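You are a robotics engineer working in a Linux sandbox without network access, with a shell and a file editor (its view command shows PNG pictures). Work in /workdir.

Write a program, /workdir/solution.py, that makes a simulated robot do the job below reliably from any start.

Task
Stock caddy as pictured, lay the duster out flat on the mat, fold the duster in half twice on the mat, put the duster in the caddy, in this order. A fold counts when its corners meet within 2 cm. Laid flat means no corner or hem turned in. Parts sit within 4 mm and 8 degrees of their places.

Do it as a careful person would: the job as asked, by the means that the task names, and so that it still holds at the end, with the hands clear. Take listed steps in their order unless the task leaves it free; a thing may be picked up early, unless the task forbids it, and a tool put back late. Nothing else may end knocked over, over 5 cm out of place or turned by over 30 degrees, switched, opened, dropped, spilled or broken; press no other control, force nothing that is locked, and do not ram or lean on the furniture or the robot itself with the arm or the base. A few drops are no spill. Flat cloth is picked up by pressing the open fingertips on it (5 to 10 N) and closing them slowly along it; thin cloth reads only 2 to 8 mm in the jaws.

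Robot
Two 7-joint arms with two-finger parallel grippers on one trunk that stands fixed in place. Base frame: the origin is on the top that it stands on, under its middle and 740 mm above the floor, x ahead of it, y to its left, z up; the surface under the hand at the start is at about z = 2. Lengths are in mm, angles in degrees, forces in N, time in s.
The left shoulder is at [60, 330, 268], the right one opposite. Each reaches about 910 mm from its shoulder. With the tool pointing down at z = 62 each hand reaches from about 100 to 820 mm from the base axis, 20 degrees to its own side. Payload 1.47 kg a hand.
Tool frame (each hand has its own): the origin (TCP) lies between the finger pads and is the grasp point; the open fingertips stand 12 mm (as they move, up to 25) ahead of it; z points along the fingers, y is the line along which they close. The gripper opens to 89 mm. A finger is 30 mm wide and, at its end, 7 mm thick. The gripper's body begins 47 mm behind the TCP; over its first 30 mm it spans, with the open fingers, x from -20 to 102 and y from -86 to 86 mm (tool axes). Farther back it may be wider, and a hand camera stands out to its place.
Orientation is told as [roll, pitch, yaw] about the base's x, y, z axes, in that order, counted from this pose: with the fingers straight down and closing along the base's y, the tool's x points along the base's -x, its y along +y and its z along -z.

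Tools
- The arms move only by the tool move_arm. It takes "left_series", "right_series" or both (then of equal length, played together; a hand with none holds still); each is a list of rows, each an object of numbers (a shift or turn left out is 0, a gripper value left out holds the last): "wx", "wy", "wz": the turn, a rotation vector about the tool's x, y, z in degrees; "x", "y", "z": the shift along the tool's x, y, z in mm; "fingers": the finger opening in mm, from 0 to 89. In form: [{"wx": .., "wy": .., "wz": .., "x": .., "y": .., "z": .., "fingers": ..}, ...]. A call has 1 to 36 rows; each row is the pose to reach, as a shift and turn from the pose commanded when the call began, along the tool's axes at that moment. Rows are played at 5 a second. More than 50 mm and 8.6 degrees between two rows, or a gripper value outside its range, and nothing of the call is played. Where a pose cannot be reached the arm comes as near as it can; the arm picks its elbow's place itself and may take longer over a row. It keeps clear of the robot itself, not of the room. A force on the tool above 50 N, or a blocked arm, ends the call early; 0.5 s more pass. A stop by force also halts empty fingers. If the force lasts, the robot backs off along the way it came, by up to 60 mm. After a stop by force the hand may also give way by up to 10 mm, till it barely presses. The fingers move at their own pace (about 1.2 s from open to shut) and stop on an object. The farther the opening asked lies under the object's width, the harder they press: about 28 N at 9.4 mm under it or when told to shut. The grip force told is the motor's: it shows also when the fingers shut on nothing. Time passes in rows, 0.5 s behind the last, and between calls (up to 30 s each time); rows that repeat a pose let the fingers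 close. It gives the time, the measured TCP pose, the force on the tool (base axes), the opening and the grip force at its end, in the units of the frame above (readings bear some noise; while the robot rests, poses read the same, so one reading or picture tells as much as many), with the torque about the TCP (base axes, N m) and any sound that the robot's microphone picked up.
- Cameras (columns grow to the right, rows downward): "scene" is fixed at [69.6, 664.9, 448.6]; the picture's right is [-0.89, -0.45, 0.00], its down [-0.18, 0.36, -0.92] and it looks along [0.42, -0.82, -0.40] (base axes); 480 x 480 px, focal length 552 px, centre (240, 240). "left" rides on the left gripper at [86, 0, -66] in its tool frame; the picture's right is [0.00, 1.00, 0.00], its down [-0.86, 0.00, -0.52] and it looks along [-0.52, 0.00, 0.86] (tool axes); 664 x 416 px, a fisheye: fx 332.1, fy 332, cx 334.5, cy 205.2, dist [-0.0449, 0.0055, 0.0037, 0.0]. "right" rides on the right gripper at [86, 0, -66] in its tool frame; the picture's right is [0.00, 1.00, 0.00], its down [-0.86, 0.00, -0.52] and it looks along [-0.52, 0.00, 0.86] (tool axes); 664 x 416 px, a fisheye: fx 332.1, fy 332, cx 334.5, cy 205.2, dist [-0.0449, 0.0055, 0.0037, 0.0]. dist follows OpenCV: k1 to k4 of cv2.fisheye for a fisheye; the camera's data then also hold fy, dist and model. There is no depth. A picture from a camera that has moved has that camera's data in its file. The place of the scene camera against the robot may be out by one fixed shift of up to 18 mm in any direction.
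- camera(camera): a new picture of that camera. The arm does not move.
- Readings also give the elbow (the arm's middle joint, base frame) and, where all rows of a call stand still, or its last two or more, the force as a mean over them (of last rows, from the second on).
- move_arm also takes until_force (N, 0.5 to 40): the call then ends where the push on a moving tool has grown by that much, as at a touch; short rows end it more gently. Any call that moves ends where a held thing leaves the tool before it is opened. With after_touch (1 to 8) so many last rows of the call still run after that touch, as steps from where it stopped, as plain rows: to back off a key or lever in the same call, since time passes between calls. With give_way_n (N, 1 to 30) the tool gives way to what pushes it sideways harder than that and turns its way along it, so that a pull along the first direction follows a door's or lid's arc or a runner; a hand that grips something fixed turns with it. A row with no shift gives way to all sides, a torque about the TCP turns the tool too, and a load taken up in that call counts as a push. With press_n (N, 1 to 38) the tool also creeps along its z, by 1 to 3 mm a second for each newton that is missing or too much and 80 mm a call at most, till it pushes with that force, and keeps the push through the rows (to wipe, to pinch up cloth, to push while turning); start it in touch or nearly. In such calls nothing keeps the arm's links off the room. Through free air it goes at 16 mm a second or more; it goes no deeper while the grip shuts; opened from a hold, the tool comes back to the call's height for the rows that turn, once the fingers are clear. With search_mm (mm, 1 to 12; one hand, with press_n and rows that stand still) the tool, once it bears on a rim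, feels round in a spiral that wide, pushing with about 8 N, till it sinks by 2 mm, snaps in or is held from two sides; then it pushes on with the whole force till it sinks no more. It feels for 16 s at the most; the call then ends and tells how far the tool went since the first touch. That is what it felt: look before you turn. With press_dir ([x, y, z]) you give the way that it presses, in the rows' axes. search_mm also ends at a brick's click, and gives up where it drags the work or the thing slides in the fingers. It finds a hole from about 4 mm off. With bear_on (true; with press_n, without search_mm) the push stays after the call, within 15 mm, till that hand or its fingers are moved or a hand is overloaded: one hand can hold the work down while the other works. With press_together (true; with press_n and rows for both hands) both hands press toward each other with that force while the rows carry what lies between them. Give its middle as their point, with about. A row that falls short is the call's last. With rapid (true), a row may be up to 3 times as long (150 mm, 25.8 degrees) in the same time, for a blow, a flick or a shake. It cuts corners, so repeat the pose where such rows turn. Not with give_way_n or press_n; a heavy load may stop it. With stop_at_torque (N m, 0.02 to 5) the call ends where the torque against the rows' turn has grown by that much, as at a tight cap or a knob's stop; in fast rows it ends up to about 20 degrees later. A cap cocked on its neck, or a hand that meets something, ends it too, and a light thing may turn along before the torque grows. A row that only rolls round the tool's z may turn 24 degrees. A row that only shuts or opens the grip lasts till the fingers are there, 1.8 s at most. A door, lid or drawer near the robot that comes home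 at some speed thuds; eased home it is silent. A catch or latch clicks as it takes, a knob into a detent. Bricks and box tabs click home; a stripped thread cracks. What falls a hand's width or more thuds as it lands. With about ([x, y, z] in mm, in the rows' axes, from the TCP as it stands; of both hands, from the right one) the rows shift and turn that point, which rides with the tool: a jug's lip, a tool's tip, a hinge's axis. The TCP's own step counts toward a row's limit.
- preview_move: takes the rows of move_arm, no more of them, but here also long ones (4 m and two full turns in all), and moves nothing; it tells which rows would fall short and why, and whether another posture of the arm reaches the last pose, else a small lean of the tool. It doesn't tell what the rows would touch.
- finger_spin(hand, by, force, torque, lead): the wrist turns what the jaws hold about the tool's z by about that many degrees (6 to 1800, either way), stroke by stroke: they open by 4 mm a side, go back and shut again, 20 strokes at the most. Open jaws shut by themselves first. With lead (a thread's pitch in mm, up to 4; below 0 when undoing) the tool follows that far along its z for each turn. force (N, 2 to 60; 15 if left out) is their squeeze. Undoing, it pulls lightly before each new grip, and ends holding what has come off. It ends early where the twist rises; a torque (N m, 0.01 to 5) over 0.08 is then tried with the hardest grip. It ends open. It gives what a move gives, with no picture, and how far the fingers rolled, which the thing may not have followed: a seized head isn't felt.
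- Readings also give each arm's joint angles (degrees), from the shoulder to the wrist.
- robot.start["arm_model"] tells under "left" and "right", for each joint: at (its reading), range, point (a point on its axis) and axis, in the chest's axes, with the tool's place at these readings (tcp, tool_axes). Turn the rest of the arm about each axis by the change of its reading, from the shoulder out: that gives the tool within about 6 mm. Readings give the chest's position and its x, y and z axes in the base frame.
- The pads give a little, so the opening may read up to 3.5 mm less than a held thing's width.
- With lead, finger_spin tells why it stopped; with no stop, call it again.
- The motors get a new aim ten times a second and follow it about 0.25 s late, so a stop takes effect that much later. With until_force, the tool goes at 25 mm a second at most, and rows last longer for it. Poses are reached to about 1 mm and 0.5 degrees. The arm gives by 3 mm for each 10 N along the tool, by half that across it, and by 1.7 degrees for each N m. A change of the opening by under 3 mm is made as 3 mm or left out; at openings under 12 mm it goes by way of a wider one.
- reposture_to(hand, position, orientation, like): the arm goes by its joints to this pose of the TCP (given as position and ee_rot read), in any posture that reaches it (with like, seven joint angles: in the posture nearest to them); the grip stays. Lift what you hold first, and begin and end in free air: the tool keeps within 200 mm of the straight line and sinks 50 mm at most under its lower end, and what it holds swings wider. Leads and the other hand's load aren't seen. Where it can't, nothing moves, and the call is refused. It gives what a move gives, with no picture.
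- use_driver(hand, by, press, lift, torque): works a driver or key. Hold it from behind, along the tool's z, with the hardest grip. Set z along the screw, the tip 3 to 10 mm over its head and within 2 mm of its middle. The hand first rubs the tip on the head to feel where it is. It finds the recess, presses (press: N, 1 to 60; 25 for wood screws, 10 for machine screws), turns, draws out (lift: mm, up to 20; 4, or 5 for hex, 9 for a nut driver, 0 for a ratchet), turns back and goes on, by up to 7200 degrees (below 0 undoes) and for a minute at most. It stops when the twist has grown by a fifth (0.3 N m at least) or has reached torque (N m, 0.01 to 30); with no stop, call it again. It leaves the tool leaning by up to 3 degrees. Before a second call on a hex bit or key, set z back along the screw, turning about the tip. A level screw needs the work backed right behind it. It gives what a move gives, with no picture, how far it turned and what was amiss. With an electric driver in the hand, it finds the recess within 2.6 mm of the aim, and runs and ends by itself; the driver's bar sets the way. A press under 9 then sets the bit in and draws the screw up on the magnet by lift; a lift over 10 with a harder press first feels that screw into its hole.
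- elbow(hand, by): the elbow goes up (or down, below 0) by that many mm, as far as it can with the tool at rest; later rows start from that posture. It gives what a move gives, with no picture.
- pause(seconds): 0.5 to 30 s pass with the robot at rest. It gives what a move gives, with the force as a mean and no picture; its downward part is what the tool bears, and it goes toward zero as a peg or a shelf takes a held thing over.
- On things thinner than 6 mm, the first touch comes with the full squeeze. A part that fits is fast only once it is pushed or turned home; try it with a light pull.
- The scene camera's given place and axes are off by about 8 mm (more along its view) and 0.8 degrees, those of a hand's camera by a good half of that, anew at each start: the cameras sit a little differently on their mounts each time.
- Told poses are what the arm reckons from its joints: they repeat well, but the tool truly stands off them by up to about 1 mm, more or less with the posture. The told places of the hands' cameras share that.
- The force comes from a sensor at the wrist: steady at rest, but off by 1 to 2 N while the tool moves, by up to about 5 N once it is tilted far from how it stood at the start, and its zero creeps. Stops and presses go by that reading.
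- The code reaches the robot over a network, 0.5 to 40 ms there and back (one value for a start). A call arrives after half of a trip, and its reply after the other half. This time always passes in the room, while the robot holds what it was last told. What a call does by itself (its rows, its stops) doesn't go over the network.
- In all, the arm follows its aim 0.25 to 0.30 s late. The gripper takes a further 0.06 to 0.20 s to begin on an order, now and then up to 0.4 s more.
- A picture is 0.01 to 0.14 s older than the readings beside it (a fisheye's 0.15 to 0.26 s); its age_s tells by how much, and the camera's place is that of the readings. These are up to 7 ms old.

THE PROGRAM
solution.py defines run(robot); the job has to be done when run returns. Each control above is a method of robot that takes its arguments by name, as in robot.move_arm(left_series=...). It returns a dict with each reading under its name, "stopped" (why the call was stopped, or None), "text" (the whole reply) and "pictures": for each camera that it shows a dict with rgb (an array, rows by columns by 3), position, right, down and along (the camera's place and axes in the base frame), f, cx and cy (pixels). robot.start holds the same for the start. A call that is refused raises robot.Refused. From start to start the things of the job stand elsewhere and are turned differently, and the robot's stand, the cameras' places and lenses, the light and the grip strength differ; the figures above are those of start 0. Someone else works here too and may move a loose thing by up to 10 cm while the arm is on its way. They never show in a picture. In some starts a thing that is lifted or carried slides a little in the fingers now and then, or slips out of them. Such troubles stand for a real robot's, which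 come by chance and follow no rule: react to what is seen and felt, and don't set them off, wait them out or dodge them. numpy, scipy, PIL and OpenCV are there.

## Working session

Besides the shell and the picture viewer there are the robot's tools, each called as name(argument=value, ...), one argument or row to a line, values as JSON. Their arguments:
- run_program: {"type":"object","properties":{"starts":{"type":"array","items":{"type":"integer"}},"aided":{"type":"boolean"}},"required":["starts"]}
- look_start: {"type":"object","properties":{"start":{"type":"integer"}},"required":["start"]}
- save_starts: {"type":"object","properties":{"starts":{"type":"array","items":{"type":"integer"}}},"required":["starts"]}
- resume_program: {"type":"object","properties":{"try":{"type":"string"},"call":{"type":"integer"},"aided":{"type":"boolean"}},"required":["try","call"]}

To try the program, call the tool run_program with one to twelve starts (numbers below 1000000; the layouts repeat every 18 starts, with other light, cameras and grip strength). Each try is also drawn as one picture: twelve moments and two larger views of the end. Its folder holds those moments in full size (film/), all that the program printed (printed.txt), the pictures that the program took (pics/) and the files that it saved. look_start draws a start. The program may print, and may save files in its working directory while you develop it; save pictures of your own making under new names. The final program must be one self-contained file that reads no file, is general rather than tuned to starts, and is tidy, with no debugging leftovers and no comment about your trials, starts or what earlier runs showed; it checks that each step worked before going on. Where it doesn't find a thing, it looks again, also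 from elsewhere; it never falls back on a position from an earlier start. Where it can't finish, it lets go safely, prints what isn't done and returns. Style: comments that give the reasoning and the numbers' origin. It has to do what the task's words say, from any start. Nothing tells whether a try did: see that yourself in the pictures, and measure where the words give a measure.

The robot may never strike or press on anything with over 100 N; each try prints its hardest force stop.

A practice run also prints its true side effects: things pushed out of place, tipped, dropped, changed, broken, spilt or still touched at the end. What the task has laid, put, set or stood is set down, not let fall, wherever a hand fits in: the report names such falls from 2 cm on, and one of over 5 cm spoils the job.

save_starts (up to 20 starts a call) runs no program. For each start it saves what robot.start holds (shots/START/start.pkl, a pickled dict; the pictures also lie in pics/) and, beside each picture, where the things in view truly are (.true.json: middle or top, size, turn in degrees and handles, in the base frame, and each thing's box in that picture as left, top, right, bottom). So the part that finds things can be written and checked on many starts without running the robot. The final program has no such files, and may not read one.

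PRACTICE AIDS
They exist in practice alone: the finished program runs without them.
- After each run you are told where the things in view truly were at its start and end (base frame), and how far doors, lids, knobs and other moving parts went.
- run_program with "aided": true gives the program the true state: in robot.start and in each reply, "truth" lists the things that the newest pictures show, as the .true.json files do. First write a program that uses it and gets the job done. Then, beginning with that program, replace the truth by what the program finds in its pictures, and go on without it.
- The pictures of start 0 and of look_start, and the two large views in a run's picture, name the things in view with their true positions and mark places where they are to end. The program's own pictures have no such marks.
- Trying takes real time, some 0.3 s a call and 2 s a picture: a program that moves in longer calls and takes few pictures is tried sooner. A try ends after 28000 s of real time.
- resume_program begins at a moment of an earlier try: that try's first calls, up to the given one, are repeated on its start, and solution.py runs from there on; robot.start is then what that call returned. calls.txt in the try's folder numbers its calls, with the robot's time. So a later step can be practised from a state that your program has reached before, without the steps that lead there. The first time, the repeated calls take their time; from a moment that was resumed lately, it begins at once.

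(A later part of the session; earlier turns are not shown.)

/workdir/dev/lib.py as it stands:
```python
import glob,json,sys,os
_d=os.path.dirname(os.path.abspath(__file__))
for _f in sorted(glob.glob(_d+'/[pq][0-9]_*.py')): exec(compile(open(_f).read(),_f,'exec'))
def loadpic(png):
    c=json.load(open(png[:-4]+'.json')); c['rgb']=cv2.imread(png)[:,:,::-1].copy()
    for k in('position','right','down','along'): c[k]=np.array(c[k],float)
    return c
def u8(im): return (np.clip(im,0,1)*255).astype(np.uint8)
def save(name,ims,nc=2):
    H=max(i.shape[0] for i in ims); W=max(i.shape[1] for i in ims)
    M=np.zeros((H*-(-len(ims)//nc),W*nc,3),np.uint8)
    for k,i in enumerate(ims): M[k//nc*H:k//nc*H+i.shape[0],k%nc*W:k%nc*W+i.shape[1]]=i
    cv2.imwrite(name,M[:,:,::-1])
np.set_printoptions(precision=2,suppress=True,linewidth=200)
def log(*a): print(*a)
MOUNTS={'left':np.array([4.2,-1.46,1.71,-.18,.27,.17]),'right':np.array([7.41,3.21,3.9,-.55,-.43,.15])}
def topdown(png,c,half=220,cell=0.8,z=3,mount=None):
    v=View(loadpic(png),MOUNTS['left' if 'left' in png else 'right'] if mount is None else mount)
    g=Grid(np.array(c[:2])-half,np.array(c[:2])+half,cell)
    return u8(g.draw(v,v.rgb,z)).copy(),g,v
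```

View /workdir/v/a.png

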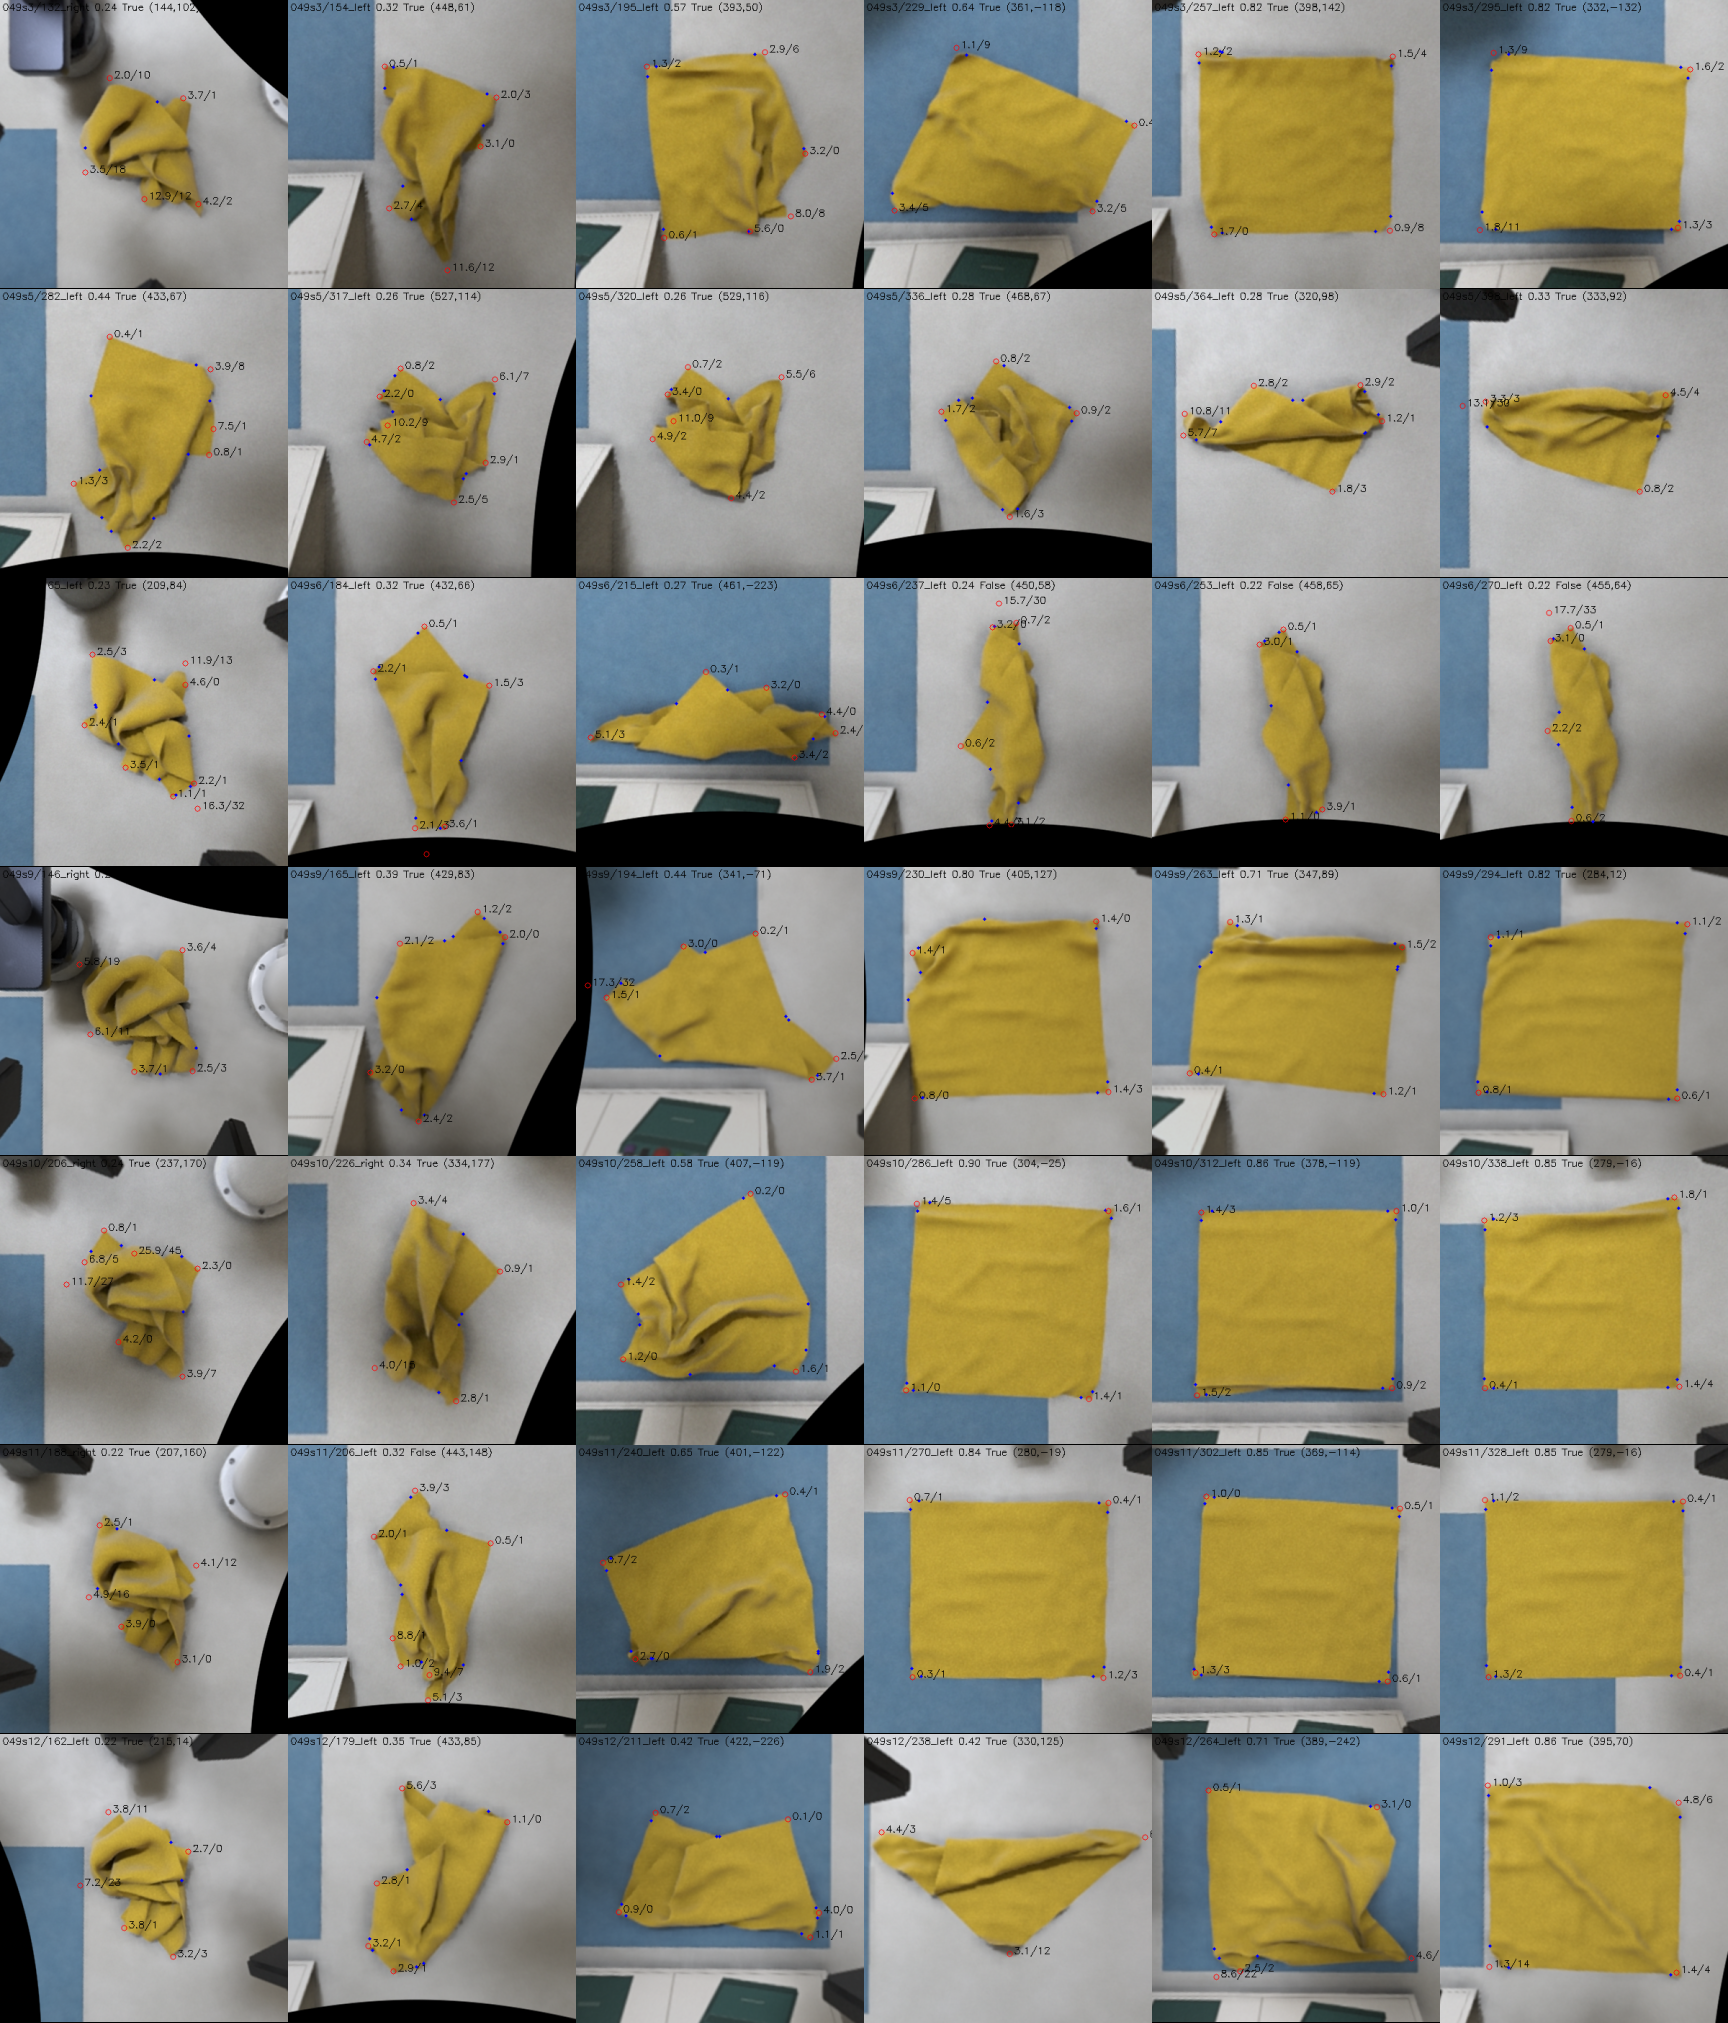

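```bash
cd /workdir; cat dev/p6_stock.py
```

```text
# ---------------------------------------------------------------------------------------------
# Stocking the caddy
# ---------------------------------------------------------------------------------------------

CARRY_Z = 150.0   # a carried item's foot passes 30 mm over the tallest item in the caddy
JAW_PLAY = 18.0   # the jaws come down this much wider than the item
GOOD_FIT = 0.42   # the overlap from which a sighting counts; true ones reach 0.5 to 0.9
HOLE_DEPTH = CADDY_TOP - CADDY_FLOOR


class HemmedIn(Trouble):
    """An item has too little room round it."""


class Stocker:
    """Brings each item to its hole. The right hand does it; the left passes on what is too far."""

    def __init__(self, bench, views):
        self.bench, self.arms = bench, bench.arms
        self.filled = set()
        self.seen = {}
        self.note(views)

    def floor(self, point):
        return MAT_Z if (np.abs(self.bench.mat.local(point)) < MAT_SIZE / 2).all() else 0.0

    def open_table(self, point):
        """Whether a loose item can be there: not in the leaflet, which shows look-alikes, nor in the holes."""
        x, y = self.bench.mat.local(point)
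        in_leaflet = x > LEAFLET_FOOT and self.bench.leaflet[0] < y < self.bench.leaflet[1] - 20
        in_holes = (np.abs(self.bench.caddy.local(point)) < (35, 115)).all()
        in_reach = min(self.arms.radius(h, point) for h in HANDS) < FARTHEST + 100
        return x < WALL and in_reach and not in_leaflet and not in_holes

    def loose(self):
        return [item for item in ITEMS if item.hole not in self.filled]

    def note(self, views):
        """Take the best sighting of each loose item in these views; gives the items seen."""
        found = {item: find_item(views, item, self.open_table, self.floor) for item in self.loose()}
        fresh = {item: seen for item, seen in found.items() if seen.score > GOOD_FIT}
        for item,s in found.items(): logitem(self.arms,item,s)  #DBG
        self.seen.update(fresh)
        return fresh

    def search(self, item):
        """Look over the table from several sides; true as soon as the item shows."""
        self.seen.pop(item, None)
        for hand, aside, yaw in (("right", (60, 60), -270), ("left", (60, 620), 270), ("left", (-20, 380), 20),
                                 ("left", (220, 400), 180), ("right", (60, -60), -180), ("right", (40, -240), -90)):
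            self.bench.park(other(hand))
            goal = camera_pose(at_height(self.bench.mat.world(aside), 400.0), yaw, 8.0)
            try:
                self.bench.travel(hand, goal, TRAVEL_Z, fingers=OPEN)
            except Trouble as why:
                print(f"Looking from where the hand got to: {why}")
            if item in self.note([self.bench.look(hand)]):
                return True
        return False

    def lies(self, item):
        return self.seen[item].axis[2] < 0.5

    def grasp_pose(self, item, foot, yaw):
        return Pose(foot + UP * grasp_height(item), yaw)

    def grasps(self, item):
        """The poses that take the item: a standing one from any side, a lying one across its axis."""
        foot, axis, _ = self.seen[item]
        if not self.lies(item):
            return [self.grasp_pose(item, foot, yaw) for yaw in range(0, 360, 10)]
        middle = foot + 0.4 * item.height * axis
        z = self.floor(middle) + 4 + tip_reach(item.width)
        return [Pose(at_height(middle, z), heading(axis) + side) for side in (0, 180)]

    def clearance(self, item, pose):
        """The room that the open hand has at a pose, from the furniture and the other items."""
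        points = hand_points(pose, item.width + JAW_PLAY)
        return min([self.bench.room(points),
                    *(room_from(points, near, *seen[:2]) for near, seen in self.seen.items() if near != item)])

    def plan_grasp(self, item, hovering):
        """The hand and the pose that take the item with most room. A hand that hovers over it is preferred."""
        options = []
        for hand in HANDS:
            for pose in (self.arms.unwound(hand, grasp) for grasp in self.grasps(item)):
                here = hand == hovering and abs(pose.yaw - self.arms.aim[hand].yaw) < 5 + 15 * self.lies(item)
                farthest = FARTHEST + (15 if hand == "left" else -25) + 15 * here
                wrist = self.arms.wrist(hand, pose.position, pose.yaw)
                if NEAREST < self.arms.radius(hand, pose.position) < farthest and wrist < WRIST_RANGE:
                    room = self.clearance(item, pose)
                    # More than 15 mm of room is of no use; then the right hand, which saves passing
                    # the item on, and a yaw near the one at the caddy decide.
                    merit = min(room, 15.0) + 8 * (hand == "right") + 11 * (here and room > 3)
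                    merit -= abs(abs(pose.yaw) - 240) / 100 + max(wrist - 140, 0) / 5
                    options.append((merit, room, here, hand, pose))
        _, room, here, hand, pose = max(options, key=lambda option: option[0], default=(0, -99, False, None, None))
        if room < -3:
            raise HemmedIn(f"no hand can get at the {item.name}")
        return hand, pose, here and dist(pose.position[:2], self.arms.aim[hand].position[:2]) < 15

    def hover(self, item):
        """Bring a hand over the item until a look from there confirms the grasp; gives both."""
        hovering = None
        for _ in range(6):
            if item not in self.seen and not self.search(item):
                raise Trouble(f"the {item.name} was not found")
            hand, grasp, confirmed = self.plan_grasp(item, hovering)
            log('plan',item.name,hand,round(grasp.yaw),'room %.0f'%self.clearance(item,grasp),confirmed)  #DBG
            if confirmed:
                return hand, grasp
            self.bench.park(other(hand))
            self.bench.move(hand, grasp.at_z(max(i.height for i in ITEMS) + 42), fingers=OPEN)
            hovering = hand
            if item not in self.note([self.bench.look(hand)]):
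                hovering = None
                del self.seen[item]
        raise Trouble(f"the {item.name} is not where it seems to be")

    def holds(self, hand, item):
        return abs(self.arms.opening(hand) - item.width) < 0.3 * item.width and self.arms.squeeze(hand) > 3

    def take(self, hand, item, grasp):
        """Come down along the fingers, feeling for anything in the way, and shut them on the item."""
        arms, back = self.arms, -grasp.axes[:, 2]
        above = grasp.moved(back * (arms.aim[hand].position[2] - grasp.position[2]) / back[2])
        del self.seen[item]
        arms.go(hand, above, fingers=item.width + JAW_PLAY)
        if arms.follow({hand: [grasp]}, step=5.0, until_force=6.0):
            arms.set_fingers([hand], item.width - 14)
        show(arms,hand,'shut')  #DBG
        if not self.holds(hand, item):
            raise Trouble(f"the fingers missed the {item.name}")

    def carry(self, hand, item, goal):
        """Lift the item and bring it over a goal, a grasp pose."""
        above = goal.moved(UP * CARRY_Z)
        self.bench.move(hand, above, above.position[2], step=35.0)
        if not self.holds(hand, item):
            raise Trouble(f"the {item.name} slipped out")

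    def set_down(self, hand, item, goal):
        """Lower the item till it touches; it may have slid down in the fingers, so the last 25 mm are felt."""
        self.arms.go(hand, goal.moved(UP * 25), step=30.0)
        self.arms.follow({hand: [goal.moved(UP * -15)]}, step=5.0, until_force=3.0)
        show(self.arms,hand,'set down')  #DBG
        self.let_go(hand, item)

    def let_go(self, hand, item):
        self.arms.set_fingers([hand], item.width + JAW_PLAY)
        now = self.arms.aim[hand]
        clear = now.moved(-80 * now.axes[:, 2])
        self.arms.go(hand, clear, clear.at_z(max(clear.position[2], 165.0)))

    def free_spot(self, item, spots):
        """The first of these places on the mat with no other item near."""
        places = [at_height(self.bench.mat.world(spot), MAT_Z) for spot in spots]
        return max(places, key=lambda place: min(
            [130.0, *(dist(place, seen.foot) for near, seen in self.seen.items() if near != item)]))

    def stand(self, hand, item):
        """Stand the item on the mat, where both hands have room, to be gripped afresh."""
        foot = self.free_spot(item, ((50, 110), (-40, 130), (50, 20)))
        goals = [self.arms.unwound(hand, self.grasp_pose(item, foot, yaw)) for yaw in range(0, 360, 10)]
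        goal = min(goals, key=lambda pose: abs(pose.yaw - self.arms.aim[hand].yaw) + 30 * max(
            25 - min(self.clearance(item, pose), self.arms.ease(hand, pose)), 0))
        self.carry(hand, item, goal)
        # If it has turned in the jaws, the hand leans so that the item stands upright all the same.
        tool = self.arms.aim[hand]
        held = ItemFit(self.bench.look(hand), item).held(tool)
        upright = turn(np.degrees(np.arccos(min(held.axis[2], 1.0))) * unit(np.cross(held.axis, UP)))
        log('stand',item.name,held)  #DBG
        self.set_down(hand, item, Pose.from_axes(foot + upright @ (tool.position - held.foot), upright @ tool.axes))
        self.seen[item] = Sighting(foot, UP, 1.0)

    def ready_to_raise(self, item):
        """Whether a lying item is on the mat's middle with its top to the left."""
        foot, axis, _ = self.seen[item]
        return abs(wrap(heading(axis) - 90)) < 25 and (np.abs(self.bench.mat.local(foot) - (50, 0)) < 70).all()

    def lay_ready(self, hand, item, grasp):
        """Take a lying item straight from above and lay it where there is room to raise it."""
        foot, axis, _ = self.seen[item]
        place = self.free_spot(item, ((60, 40), (20, 10), (100, 10)))
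        goal = Pose(at_height(place, grasp.position[2] - self.floor(grasp.position) + MAT_Z),
                    grasp.yaw + 90 - heading(axis))
        self.take(hand, item, grasp)
        self.carry(hand, item, goal)
        self.set_down(hand, item, goal)
        along = np.array([0.0, 1.0, 0.0])
        self.seen[item] = Sighting(place + UP * item.width / 2 - 0.4 * item.height * along, along, 1.0)

    def raise_up(self, item):
        """Take a lying item with the hand leaning 50 degrees over its top; a quarter turn then stands it up."""
        foot, axis, _ = self.seen[item]
        height = 0.7 * item.grip + 12
        # The leaning finger's lowest corner is 19 mm under the pad's middle, which is 11 mm ahead of the TCP.
        pad = at_height(foot + height * axis, MAT_Z + 22)
        grasp = Pose(pad, heading(axis), lean_toward(-axis, 50))
        grasp = grasp.moved(-11 * grasp.axes[:, 2])
        self.bench.park("left")
        self.bench.move("right", grasp.moved(-70 * grasp.axes[:, 2]), fingers=item.width + JAW_PLAY)
        self.take("right", item, grasp)
        upright = turn(90 * np.cross(axis, UP))
        place = at_height(foot, MAT_Z)
        goal = Pose.from_axes(place + upright @ (grasp.position - foot), upright @ grasp.axes)
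        self.arms.go("right", grasp.moved(UP * 90), goal.moved(UP * 60), step=25.0)
        self.set_down("right", item, goal)
        self.seen[item] = Sighting(place, UP, 1.0)

    def check_caddy(self, view, caddy):
        """Correct a guess at the caddy's place by the rims of its empty holes; false if they are not there."""
        for reach in (4.0, 2.0):
            rims = hole_rims(view, caddy, reach, self.filled)
            if len(rims[1]) < 14:
                return False
            # Two holes or fewer tell the caddy's turn less well than it is known already.
            free = 3 if len(set(rims[1])) > 2 else 2
            fit = least_squares(lambda p: softened(off_hole_rims(view, rims, Frame(*p, *caddy[free:])), 0.3),
                                caddy[:free])
            caddy = Frame(*fit.x, *caddy[free:])
        log('caddy',np.array(caddy)-self.bench.caddy,len(rims[1]),round(np.median(np.abs(fit.fun)),2))  #DBG
        if np.median(np.abs(fit.fun)) > 0.4:
            return False
        self.bench.caddy = caddy
        return True

    def seat_pose(self, item):
        """The jaws close across the row of holes, and the camera is on the side of the empty ones."""
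        caddy = self.bench.caddy
        return self.grasp_pose(item, at_height(hole_places(caddy)[item.hole], CADDY_FLOOR), caddy.angle + 90)

    def over_hole(self, item):
        """Hold the item over its hole, wherever the caddy now is; gives the view from there."""
        for _ in range(3):
            self.carry("right", item, self.seat_pose(item))
            view = self.bench.look("right")
            if self.check_caddy(view, self.bench.caddy):
                return view
            self.bench.relocate_caddy()
        raise Trouble("the caddy's holes were not found")

    def insert(self, item):
        """Lower the item into its hole; false if it has shifted in the jaws or keeps landing on the rim."""
        arms = self.arms
        held = ItemFit(self.over_hole(item), item).held(arms.aim["right"])
        if dist(held.foot, arms.aim["right"].position - UP * grasp_height(item)) > 5:
            log('SHIFTED',item.name,held)  #DBG
            return False
        seat = self.seat_pose(item)
        # The last 50 mm over the rim are felt, since a slide straight down hardly shows on some items.
        arms.go("right", seat.moved(UP * (HOLE_DEPTH + 50)), step=30.0)
        for _ in range(6):
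            arms.call("pause", seconds=0.5)
            idle = arms.torque("right")
            arms.follow({"right": [seat.moved(UP * -6)]}, step=5.0, until_force=4.0)
            show(arms,'right','touch %s'%(arms.pose('right').position-seat.position).round(1))  #DBG
            # The holes are only 1.5 mm wider than the items: a light push gets a foot past the edge.
            for _ in range(7):
                before = arms.pose("right").position[2]
                if before > seat.position[2] + 2:
                    arms.press({"right": [{"z": 0.0}] * 4}, 5.0)
                    show(arms,'right','push %s %s'%((arms.pose('right').position-seat.position).round(1),arms.torque('right')-idle))  #DBG
                if arms.pose("right").position[2] > before - 2:
                    break
            if not self.holds("right", item):
                raise Trouble(f"the {item.name} slipped out")
            if arms.pose("right").position[2] < seat.position[2] + HOLE_DEPTH / 2:
                self.let_go("right", item)
                return True
            # The torque tells on which side the foot stands on the rim; the hole is on the other.
            aside = unit(np.cross(arms.torque("right") - idle, UP))
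            arms.go("right", arms.aim["right"].moved(UP * 7))
            seat = seat.moved(1.2 * aside)
            arms.go("right", seat.at_z(arms.aim["right"].position[2]))
        return False

    def seated(self, item):
        """Whether the item shows in its hole, or at least nowhere else."""
        hole = at_height(hole_places(self.bench.caddy)[item.hole], CADDY_FLOOR)
        seen = ItemFit(self.bench.look("right"), item).refine(lambda p: (at_height(p, CADDY_FLOOR), UP), hole[:2], (3, 3))
        log('seated',item.name,(seen.foot-hole).round(1),round(seen.score,2),(truth(self.arms,item.name) or {}).get('centre'))  #DBG
        if (seen.score > 0.25 and dist(seen.foot, hole) < 8) or not self.search(item):
            self.seen[item] = Sighting(hole, UP, 1.0)
            return True
        return False

    def advance(self, item):
        """Bring the item one step nearer to its hole."""
        hand, grasp = self.hover(item)
        if not self.lies(item):
            self.take(hand, item, grasp)
            if hand == "left" or not self.insert(item):
                self.stand(hand, item)
            elif self.seated(item):
                self.filled.add(item.hole)
        elif self.ready_to_raise(item):
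            self.raise_up(item)
        else:
            self.lay_ready(hand, item, grasp)

    def free_hands(self, item):
        """After a mishap: set down what is still held, and rise clear."""
        for hand in HANDS:
            now = self.arms.aim[hand]
            if self.holds(hand, item):
                try:
                    self.stand(hand, item)
                except Trouble:
                    self.set_down(hand, item, self.arms.aim[hand].at_z(grasp_height(item)))
            elif now.position[2] < 150:
                self.let_go(hand, item)

    def stock(self):
        """An item needs two steps at most when all goes well, and two more after a fall."""
        for item in ITEMS * 3:
            for _ in range(7):
                if item.hole in self.filled:
                    break
                try:
                    self.advance(item)
                except HemmedIn as why:
                    print(f"Taking the others first: {why}")
                    break
                except Trouble as why:
                    print(f"Trying again: {why}")
                    log('TROUBLE',why)  #DBG
                    self.free_hands(item)
                    if item not in self.seen and not self.search(item):
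                        break
        if self.loose():
            raise Trouble("not in the caddy: " + ", ".join(item.name for item in self.loose()))
```

```bash
cd /workdir; cat dev/p4_items.py; sed -n 40,147p dev/p3_fix.py; cat dev/t5.py
```

```text
# ---------------------------------------------------------------------------------------------
# Finding the five items
# ---------------------------------------------------------------------------------------------

# Ranges of hue, saturation and value after white balance. The lower bounds of saturation lie
# about halfway between a colour and what it is seen against, so that patches keep their size.
COLOURS = {
    "blue": ((198, 226), (0.46, 1.0), (0.2, 9.0)),
    "green": ((85, 150), (0.2, 1.0), (0.15, 9.0)),
    "red": ((345, 375), (0.42, 1.0), (0.15, 9.0)),
    "tan": ((27, 47), (0.24, 0.52), (0.35, 9.0)),
    "purple": ((242, 295), (0.22, 1.0), (0.15, 9.0)),
    "black": ((0, 360), (0.0, 0.3), (0.0, 0.33)),
}

# Each item is a solid of revolution: its parts from the foot up as (colour, outline), an outline
# being (height, radius) pairs measured in side views. The first coloured part is looked for first.
# The fingertips go down to `grip`: above the caddy's top when the item is home, and under 70 mm
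# below the item's top, where the gripper's body begins.
Item = namedtuple("Item", "name hole width height grip parts")
ITEMS = (  # in the leaflet's order; being tallest first, none stands in the way of the gripper's body
    Item("screen spray", 0, 32.0, 116.0, 52.0, (
        (None, ((0, 16), (27, 16))), ("blue", ((27, 16), (74, 16))),
        (None, ((74, 16), (79, 16), (90, 9))), ("blue", ((90, 10), (116, 10))))),
    Item("swab tube", 1, 25.0, 90.0, 48.0, (
        ("green", ((0, 12), (76, 12))), (None, ((76, 12.5), (90, 12.5))))),
    Item("air blower", 2, 42.0, 108.0, 40.5, (
        ("red", ((0, 15), (5, 19), (13, 21), (38, 21), (52, 17), (65, 8))),
        ("black", ((65, 6.5), (73, 6.5))), ("black", ((73, 3.6), (108, 2))))),
    Item("keyboard brush", 3, 22.0, 96.0, 33.0, (
        ("black", ((0, 11), (56, 11))), (None, ((56, 10.5), (68, 9.5))),
        ("tan", ((68, 9), (86, 12), (96, 8))))),
    Item("putty pot", 4, 28.0, 60.0, 32.0, (
        ("purple", ((0, 14), (47, 14))), ("black", ((47, 14.5), (60, 14.5))))),
)

Sighting = namedtuple("Sighting", "foot axis score")


class ItemFit:
    """Compares an item's model, drawn as a view would show it, with the view's colours."""

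    ZOOM = 3  # the model is drawn finer than the picture, to be placed within a pixel

    def __init__(self, view, item):
        self.view, self.item = view, item
        self.colours = sorted({colour for colour, _ in item.parts if colour})
        self.masks = [cv2.GaussianBlur(view.colour(*COLOURS[c]).astype(np.float32), (0, 0), 0.7)
                      for c in self.colours]

    def outlines(self, foot, axis):
        """The parts' colours and outlines in the picture, the farthest part first."""
        across = unit(np.cross(axis, UP if abs(axis[2]) < 0.7 else [1.0, 0.0, 0.0]))
        ring = np.array([bearing(a) for a in range(0, 360, 15)]) @ [across, np.cross(axis, across)]
        eye = (self.view.position - foot) @ axis
        parts = sorted(self.item.parts, key=lambda part: -abs(np.mean(part[1], 0)[0] - eye))
        return [(colour, self.view.project(np.vstack([foot + z * axis + r * ring for z, r in outline])))
                for colour, outline in parts]

    def window(self, foot, axis, margin):
        """Cut out the picture round a pose of the model; false if little of it is in view."""
        pixels = np.vstack([outline for _, outline in self.outlines(foot, axis)])
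        margin = margin * self.view.data["f"] / dist(self.view.position, foot)
        self.low = np.maximum(pixels.min(0) - margin, 0).astype(int)
        high = np.minimum(pixels.max(0) + margin, self.view.val.shape[::-1]).astype(int)
        if (high - self.low).min() < 4:
            return False
        cut = np.s_[self.low[1]:high[1], self.low[0]:high[0]]
        self.known, *self.seen = (cv2.resize(image[cut].astype(np.float32), None, fx=self.ZOOM, fy=self.ZOOM)
                                  for image in (self.view.usable, *self.masks))
        return self.view.sees(foot + np.linspace(0, self.item.height, 8)[:, None] * axis).mean() > 0.6

    def score(self, foot, axis):
        """The overlap of model and picture, as intersection over union, averaged over the colours."""
        drawn = np.zeros(self.known.shape, np.uint8)
        for colour, outline in self.outlines(foot, axis):
            corners = cv2.convexHull((((outline - self.low + 0.5) * self.ZOOM - 0.5) * 16).astype(np.int32))
            cv2.fillConvexPoly(drawn, corners, self.colours.index(colour) + 1 if colour else 0, shift=4)
        overlaps = []
        for k, seen in enumerate(self.seen):
            model = drawn == k + 1
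            both = seen[model].sum()
            overlaps.append(both / (self.known[model].sum() + seen.sum() - both + 1.0))
        return float(np.mean(overlaps)) - (0.1 * self.not_white(foot, axis) if axis[2] < 0.5 else 0.0)

    def not_white(self, foot, axis):
        """The share of the white parts that show a colour. On the mat this tells a lying tube's top from its foot."""
        heights = [np.mean(outline, 0)[0] for colour, outline in self.item.parts if colour is None]
        return float(np.mean(self.view.sample(self.view.sat, foot + np.outer(heights, axis)) > 0.22)) if heights else 0.0

    def refine(self, pose_of, start, steps):
        """The best pose near `start`; pose_of turns the parameters into foot and axis."""
        best, steps = np.array(start, float), np.array(steps, float)
        for margin, scale in ((14.0, 1.0), (5.0, 0.25)):
            if not self.window(*pose_of(best), margin):
                return Sighting(*pose_of(best), 0.0)
            simplex = best + np.vstack([np.zeros(len(best)), np.diag(steps * scale)])
            fit = minimize(lambda p: -self.score(*pose_of(p)), best, method="Nelder-Mead",
                           options={"initial_simplex": simplex, "xatol": 0.4 * scale, "fatol": 1.0, "maxfev": 70})
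            best = fit.x
        return Sighting(*pose_of(best), -fit.fun)

    def key_patches(self):
        """The patches of the item's telling colour: their pixels, and the height of such a part."""
        colour = next(colour for colour, _ in self.item.parts if colour not in (None, "black"))
        heights = [z for c, outline in self.item.parts if c == colour for z, _ in outline]
        mask = cv2.dilate((self.masks[self.colours.index(colour)] > 0.5).astype(np.uint8), np.ones((3, 3)))
        for patch in patches(mask, 40)[:8]:
            yield np.argwhere(patch)[:, ::-1], np.mean(heights)

    def standing(self, allowed, floor):
        """The best upright pose, among the places that `allowed` accepts."""
        guesses = []
        for pixels, height in self.key_patches():
            for z in (height - 25, height, height + 25):
                foot = at_height(self.view.on_level(pixels.mean(0), z), 0.0)
                if allowed(foot) and self.window(foot, UP, 14.0):
                    guesses.append((self.score(foot, UP), foot))
        guesses.sort(key=lambda guess: -guess[0])
        return best_of(self.refine(lambda p, z=floor(foot): (at_height(p, z), UP), foot[:2], (6, 6))
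                       for score, foot in guesses[:3] if score > 0.1)

    def lying(self, allowed, floor):
        """The best pose on its side, as after a fall."""
        guesses = []
        for pixels, height in self.key_patches():
            middle = self.view.on_level(pixels.mean(0), self.item.width / 2)

            def pose_of(p, height=height, z=floor(middle) + self.item.width / 2):
                axis = at_height(bearing(p[2]), 0.0)
                return at_height(p, z) - height * axis, axis

            for start in ([*middle, angle] for angle in range(0, 360, 30)):
                if allowed(middle) and self.window(*pose_of(start), 14.0):
                    guesses.append((self.score(*pose_of(start)), pose_of, start))
        guesses.sort(key=lambda guess: -guess[0])
        return best_of(self.refine(pose_of, start, (6, 6, 15)) for score, pose_of, start in guesses[:3] if score > 0.15)

    def held(self, tool):
        """The best pose in the jaws, where it can slide along the pads and turn about the line between them.

        It has to fit clearly better than the pose in which the item was taken, or that one is given.
        """
        def pose_of(p):
            axis = turn(p[2] * tool.axes[:, 1]) @ -tool.axes[:, 2]
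            return tool.position + p[0] * tool.axes[:, 0] - (grasp_height(self.item) + p[1]) * axis, axis

        self.window(*pose_of((0, 15, 0)), 40.0)
        starts = sorted(product((0,), (0, 12, 24, 36), (-24, -12, 0, 12, 24)), key=lambda p: -self.score(*pose_of(p)))
        moved = best_of(self.refine(pose_of, start, (3, 6, 6)) for start in starts[:3])
        as_taken = self.refine(lambda p: pose_of((p[0], 0, 0)), (0,), (2,))
        self.dbg=(moved,as_taken)  #DBG
        return moved if moved.score > as_taken.score + 0.1 else Sighting(*pose_of((0, 0, 0)), as_taken.score)


def grasp_height(item):
    """The TCP's height over the foot of an item that is taken standing."""
    return item.grip + tip_reach(item.width)


def best_of(sightings):
    return max(sightings, key=lambda sighting: sighting.score, default=Sighting(None, None, 0.0))


def find_item(views, item, allowed, floor):
    """The best sighting in these views. From one side a standing item can pass for a lying one
    farther off, so lying has to fit clearly better."""
    fits = [ItemFit(view, item) for view in views]
    upright = best_of(fit.standing(allowed, floor) for fit in fits)
    fallen = best_of(fit.lying(allowed, floor) for fit in fits if upright.score < 0.7)
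    return fallen if fallen.score > max(upright.score, 0.4) + 0.12 else upright


    outward = at_height(Frame(0, 0, mat.angle).world(np.repeat(sides, len(spread), 0)), 0.0)
    found, rise = view.edges(view.rgb[..., 0], at_height(mat.world(local), MAT_Z), outward, reach)
    blue = mat_mask(view)
    clean = (view.sample(blue, found - 6 * outward) > 0.9) & (view.sample(view.sat, found + 6 * outward) < 0.2)
    return view.project(found[(rise > 0.04) & clean])


def off_mat_rim(view, pixels, mat):
    """How far outside the mat the pixels' rays pass; a side that faces the camera ends at its foot."""
    return np.min([(np.abs(mat.local(view.on_level(pixels, z))) - MAT_SIZE / 2).max(1) for z in (0, MAT_Z)], axis=0)


def hole_places(caddy):
    return caddy.world(np.column_stack([np.zeros(5), HOLE_Y]))


def find_caddy(view, filled=()):
    """The caddy by its pattern of dark holes in a green top, or None. Filled holes are left out."""
    green = ndimage.binary_closing(TABLE.draw(view, caddy_mask(view), CADDY_TOP) > 0.5, iterations=2)
    bright = np.log(np.maximum(view.rgb[..., 1], 0.02))
    ring = np.array([bearing(a) for a in range(0, 360, 30)])
    best_score, best = 0.0, None
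    for patch in patches(green, 15000 / TABLE.cell ** 2)[:3]:
        outline = TABLE.outline(patch)
        grid = Grid(outline.min(0) - 20, outline.max(0) + 20, 2.0)
        if max(grid.points.shape) > 300:
            continue
        level = grid.draw(view, bright, CADDY_TOP)
        known = grid.draw(view, caddy_mask(view) | (view.usable & (view.val < 0.15)), CADDY_TOP) > 0.5
        darker = []  # per hole: how much darker it is just inside such a rim than just outside
        for radius in HOLE_RADIUS:
            inner, outer = (grid.points + ring[:, None, None] * (radius + k) for k in (-3, 3))
            step = np.clip(grid.read(level, outer) - grid.read(level, inner), -0.5, 0.5)
            darker.append((step * grid.read(known, outer) * grid.read(known, inner)).mean(0))
        side = cv2.minAreaRect(outline.astype(np.float32))[2]
        for angle in (side + quarter + fine for quarter in range(0, 360, 90) for fine in range(-6, 7, 2)):
            score = np.mean([grid.read(darker[k], grid.points + HOLE_Y[k] * leftward(bearing(angle)))
                             for k in range(5) if k not in filled], axis=0)
            cell = np.unravel_index(score.argmax(), score.shape)
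            if score[cell] > best_score:
                best_score, best = score[cell], Frame(*grid.place(cell), wrap(angle))
    return best if best_score > 0.25 else None


def caddy_by_outline(view, before):
    """The caddy as the green rectangle of its size, or None; items and fingers may hide parts of it."""
    green = TABLE.draw(view, caddy_mask(view), CADDY_TOP) > 0.5
    for patch in patches(ndimage.binary_closing(green, iterations=2), 6000 / TABLE.cell ** 2)[:3]:
        grid = Grid(TABLE.points[patch].min(0) - 20, TABLE.points[patch].max(0) + 20, 1.0)
        fine = ndimage.binary_opening(grid.draw(view, caddy_mask(view), CADDY_TOP) > 0.5)
        points = grid.points[fine & (TABLE.read(ndimage.binary_dilation(patch), grid.points) > 0.5)]
        centre, _, angle = cv2.minAreaRect(points.astype(np.float32))
        box = Frame(*centre, wrap(angle, before.angle, 90))
        if np.abs(np.ptp(box.local(points), axis=0) - CADDY_SIZE).max() < 12:
            return Frame(*box.world(-CADDY_MIDDLE), box.angle)
    return None


def hole_rims(view, caddy, reach, filled=()):
    """Pixels on the rims of the empty holes, and the hole that each belongs to."""
    ring = np.array([[*bearing(a), 0.0] for a in range(0, 360, 10)])
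    pixels, holes = [], []
    for k, middle in enumerate(at_height(hole_places(caddy), CADDY_TOP)):
        if k not in filled:
            found, rise = view.edges(view.rgb[..., 1], middle + HOLE_RADIUS[k] * ring, ring, reach)
            clean = (rise > 0.02) & (view.sample(caddy_mask(view), found + 2.5 * ring) > 0.9)
            pixels.append(view.project(found)[clean])
            holes += [k] * clean.sum()
    return np.vstack(pixels), np.array(holes, int)


def off_hole_rims(view, rims, caddy):
    pixels, holes = rims
    return np.linalg.norm(view.on_level(pixels, CADDY_TOP) - hole_places(caddy)[holes], axis=1) - HOLE_RADIUS[holes]


def softened(errors, scale):
    """Errors for a least squares fit in which those beyond `scale` count only linearly."""
    return errors * np.sqrt(2 / (1 + np.sqrt(1 + (errors / scale) ** 2)))


def calibrate(mount, mat, mat_views, caddy, caddy_views=()):
    """Fit a camera's mount, with the mat and the caddy, to views from different yaws and tilts.

    A shift of the camera turns with the hand while the things stay, which tells the two apart.
    The last parameter is how far blur and shade move the mat's rim outward.
    """
    spread = np.array([4.0, 4.0, 4.0, 0.45, 0.45, 0.45])  # the mount's stated uncertainty
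    for reach in (14.0, 5.0, 2.5):
        rims = [mat_rim(view, mat, reach + 2) for view in mat_views]
        holes = [hole_rims(view, caddy, reach) for view in caddy_views]

        def errors(p):
            mount[:] = p[:6]
            # The mat is seen from farther off than the holes, so its points weigh less.
            seen = [0.5 * (off_mat_rim(v, r, Frame(*p[6:9])) - p[12]) for v, r in zip(mat_views, rims)]
            seen += [off_hole_rims(v, r, Frame(*p[9:12])) for v, r in zip(caddy_views, holes)]
            return np.concatenate([p[:6] / spread, [p[12] / 0.3], softened(np.concatenate(seen), 0.3)])

        fit = least_squares(errors, [*mount, *mat, *caddy, 0.0])
        mount[:] = fit.x[:6]
        mat, caddy = Frame(*fit.x[6:9]), Frame(*fit.x[9:12])
    log('calib',fit.x,len(fit.fun),np.median(np.abs(fit.fun)))  #DBG
    if len(fit.fun) < 60 or np.median(np.abs(fit.fun)) > 0.6:
        raise Trouble("a camera's views don't agree")
    return mat, caddy


import sys; sys.path.insert(0,'dev')
from lib import *
import pickle
def mounts_of(png):
    st=png.split('/')[1].split('start')[1]
    fs=[png.split('/pics')[0]+'/state.pkl']+sorted(glob.glob(f'runs/*_start{st}/state.pkl'))[::-1]
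    fs=[f for f in fs if os.path.exists(f)]
    return pickle.load(open(fs[0],'rb'))[0] if fs else MOUNTS
def draw(png,half=230,z=3):
    v=View(loadpic(png),mounts_of(png)['left' if 'left' in png else 'right'])
    m=find_duster(v); s=Sheet(v,m,z)
    g=Grid(m-half,m+half,1.0)
    im=u8(g.draw(v,v.rgb,z)).copy()
    rel=u8(np.repeat(s.grid.read(s.relief,g.points)[...,None],3,2)*25)
    P=lambda p:tuple(int(x) for x in g.cells(p)[::-1])
    for c in s.corners:
        cv2.circle(im,P(c.point),4,(255,0,0),1); cv2.putText(im,'%.1f/%d'%(c.flaw,c.blunt),P(c.point+[0,6]),0,.45,(0,0,0),1)
        if c.flaw<3:
            for w in (1,-1): cv2.circle(im,P(s.at(c.index+w*s.hem_length(c,w))),2,(0,0,255),-1)
    cv2.putText(im,png[5:].replace('/pics','').replace('_start','s')[:-4]+' %.2f %s (%d,%d)'%(s.share,s.whole,*m),(3,14),0,.45,(0,0,0),1)
    return im,rel,s,P
if __name__=='__main__':
    ims=[draw(f if f.endswith('png') else 'runs/'+f+'.png',200)[0] for f in sys.argv[1:]]
    save('v/a.png',ims,min(4,len(ims)))
```

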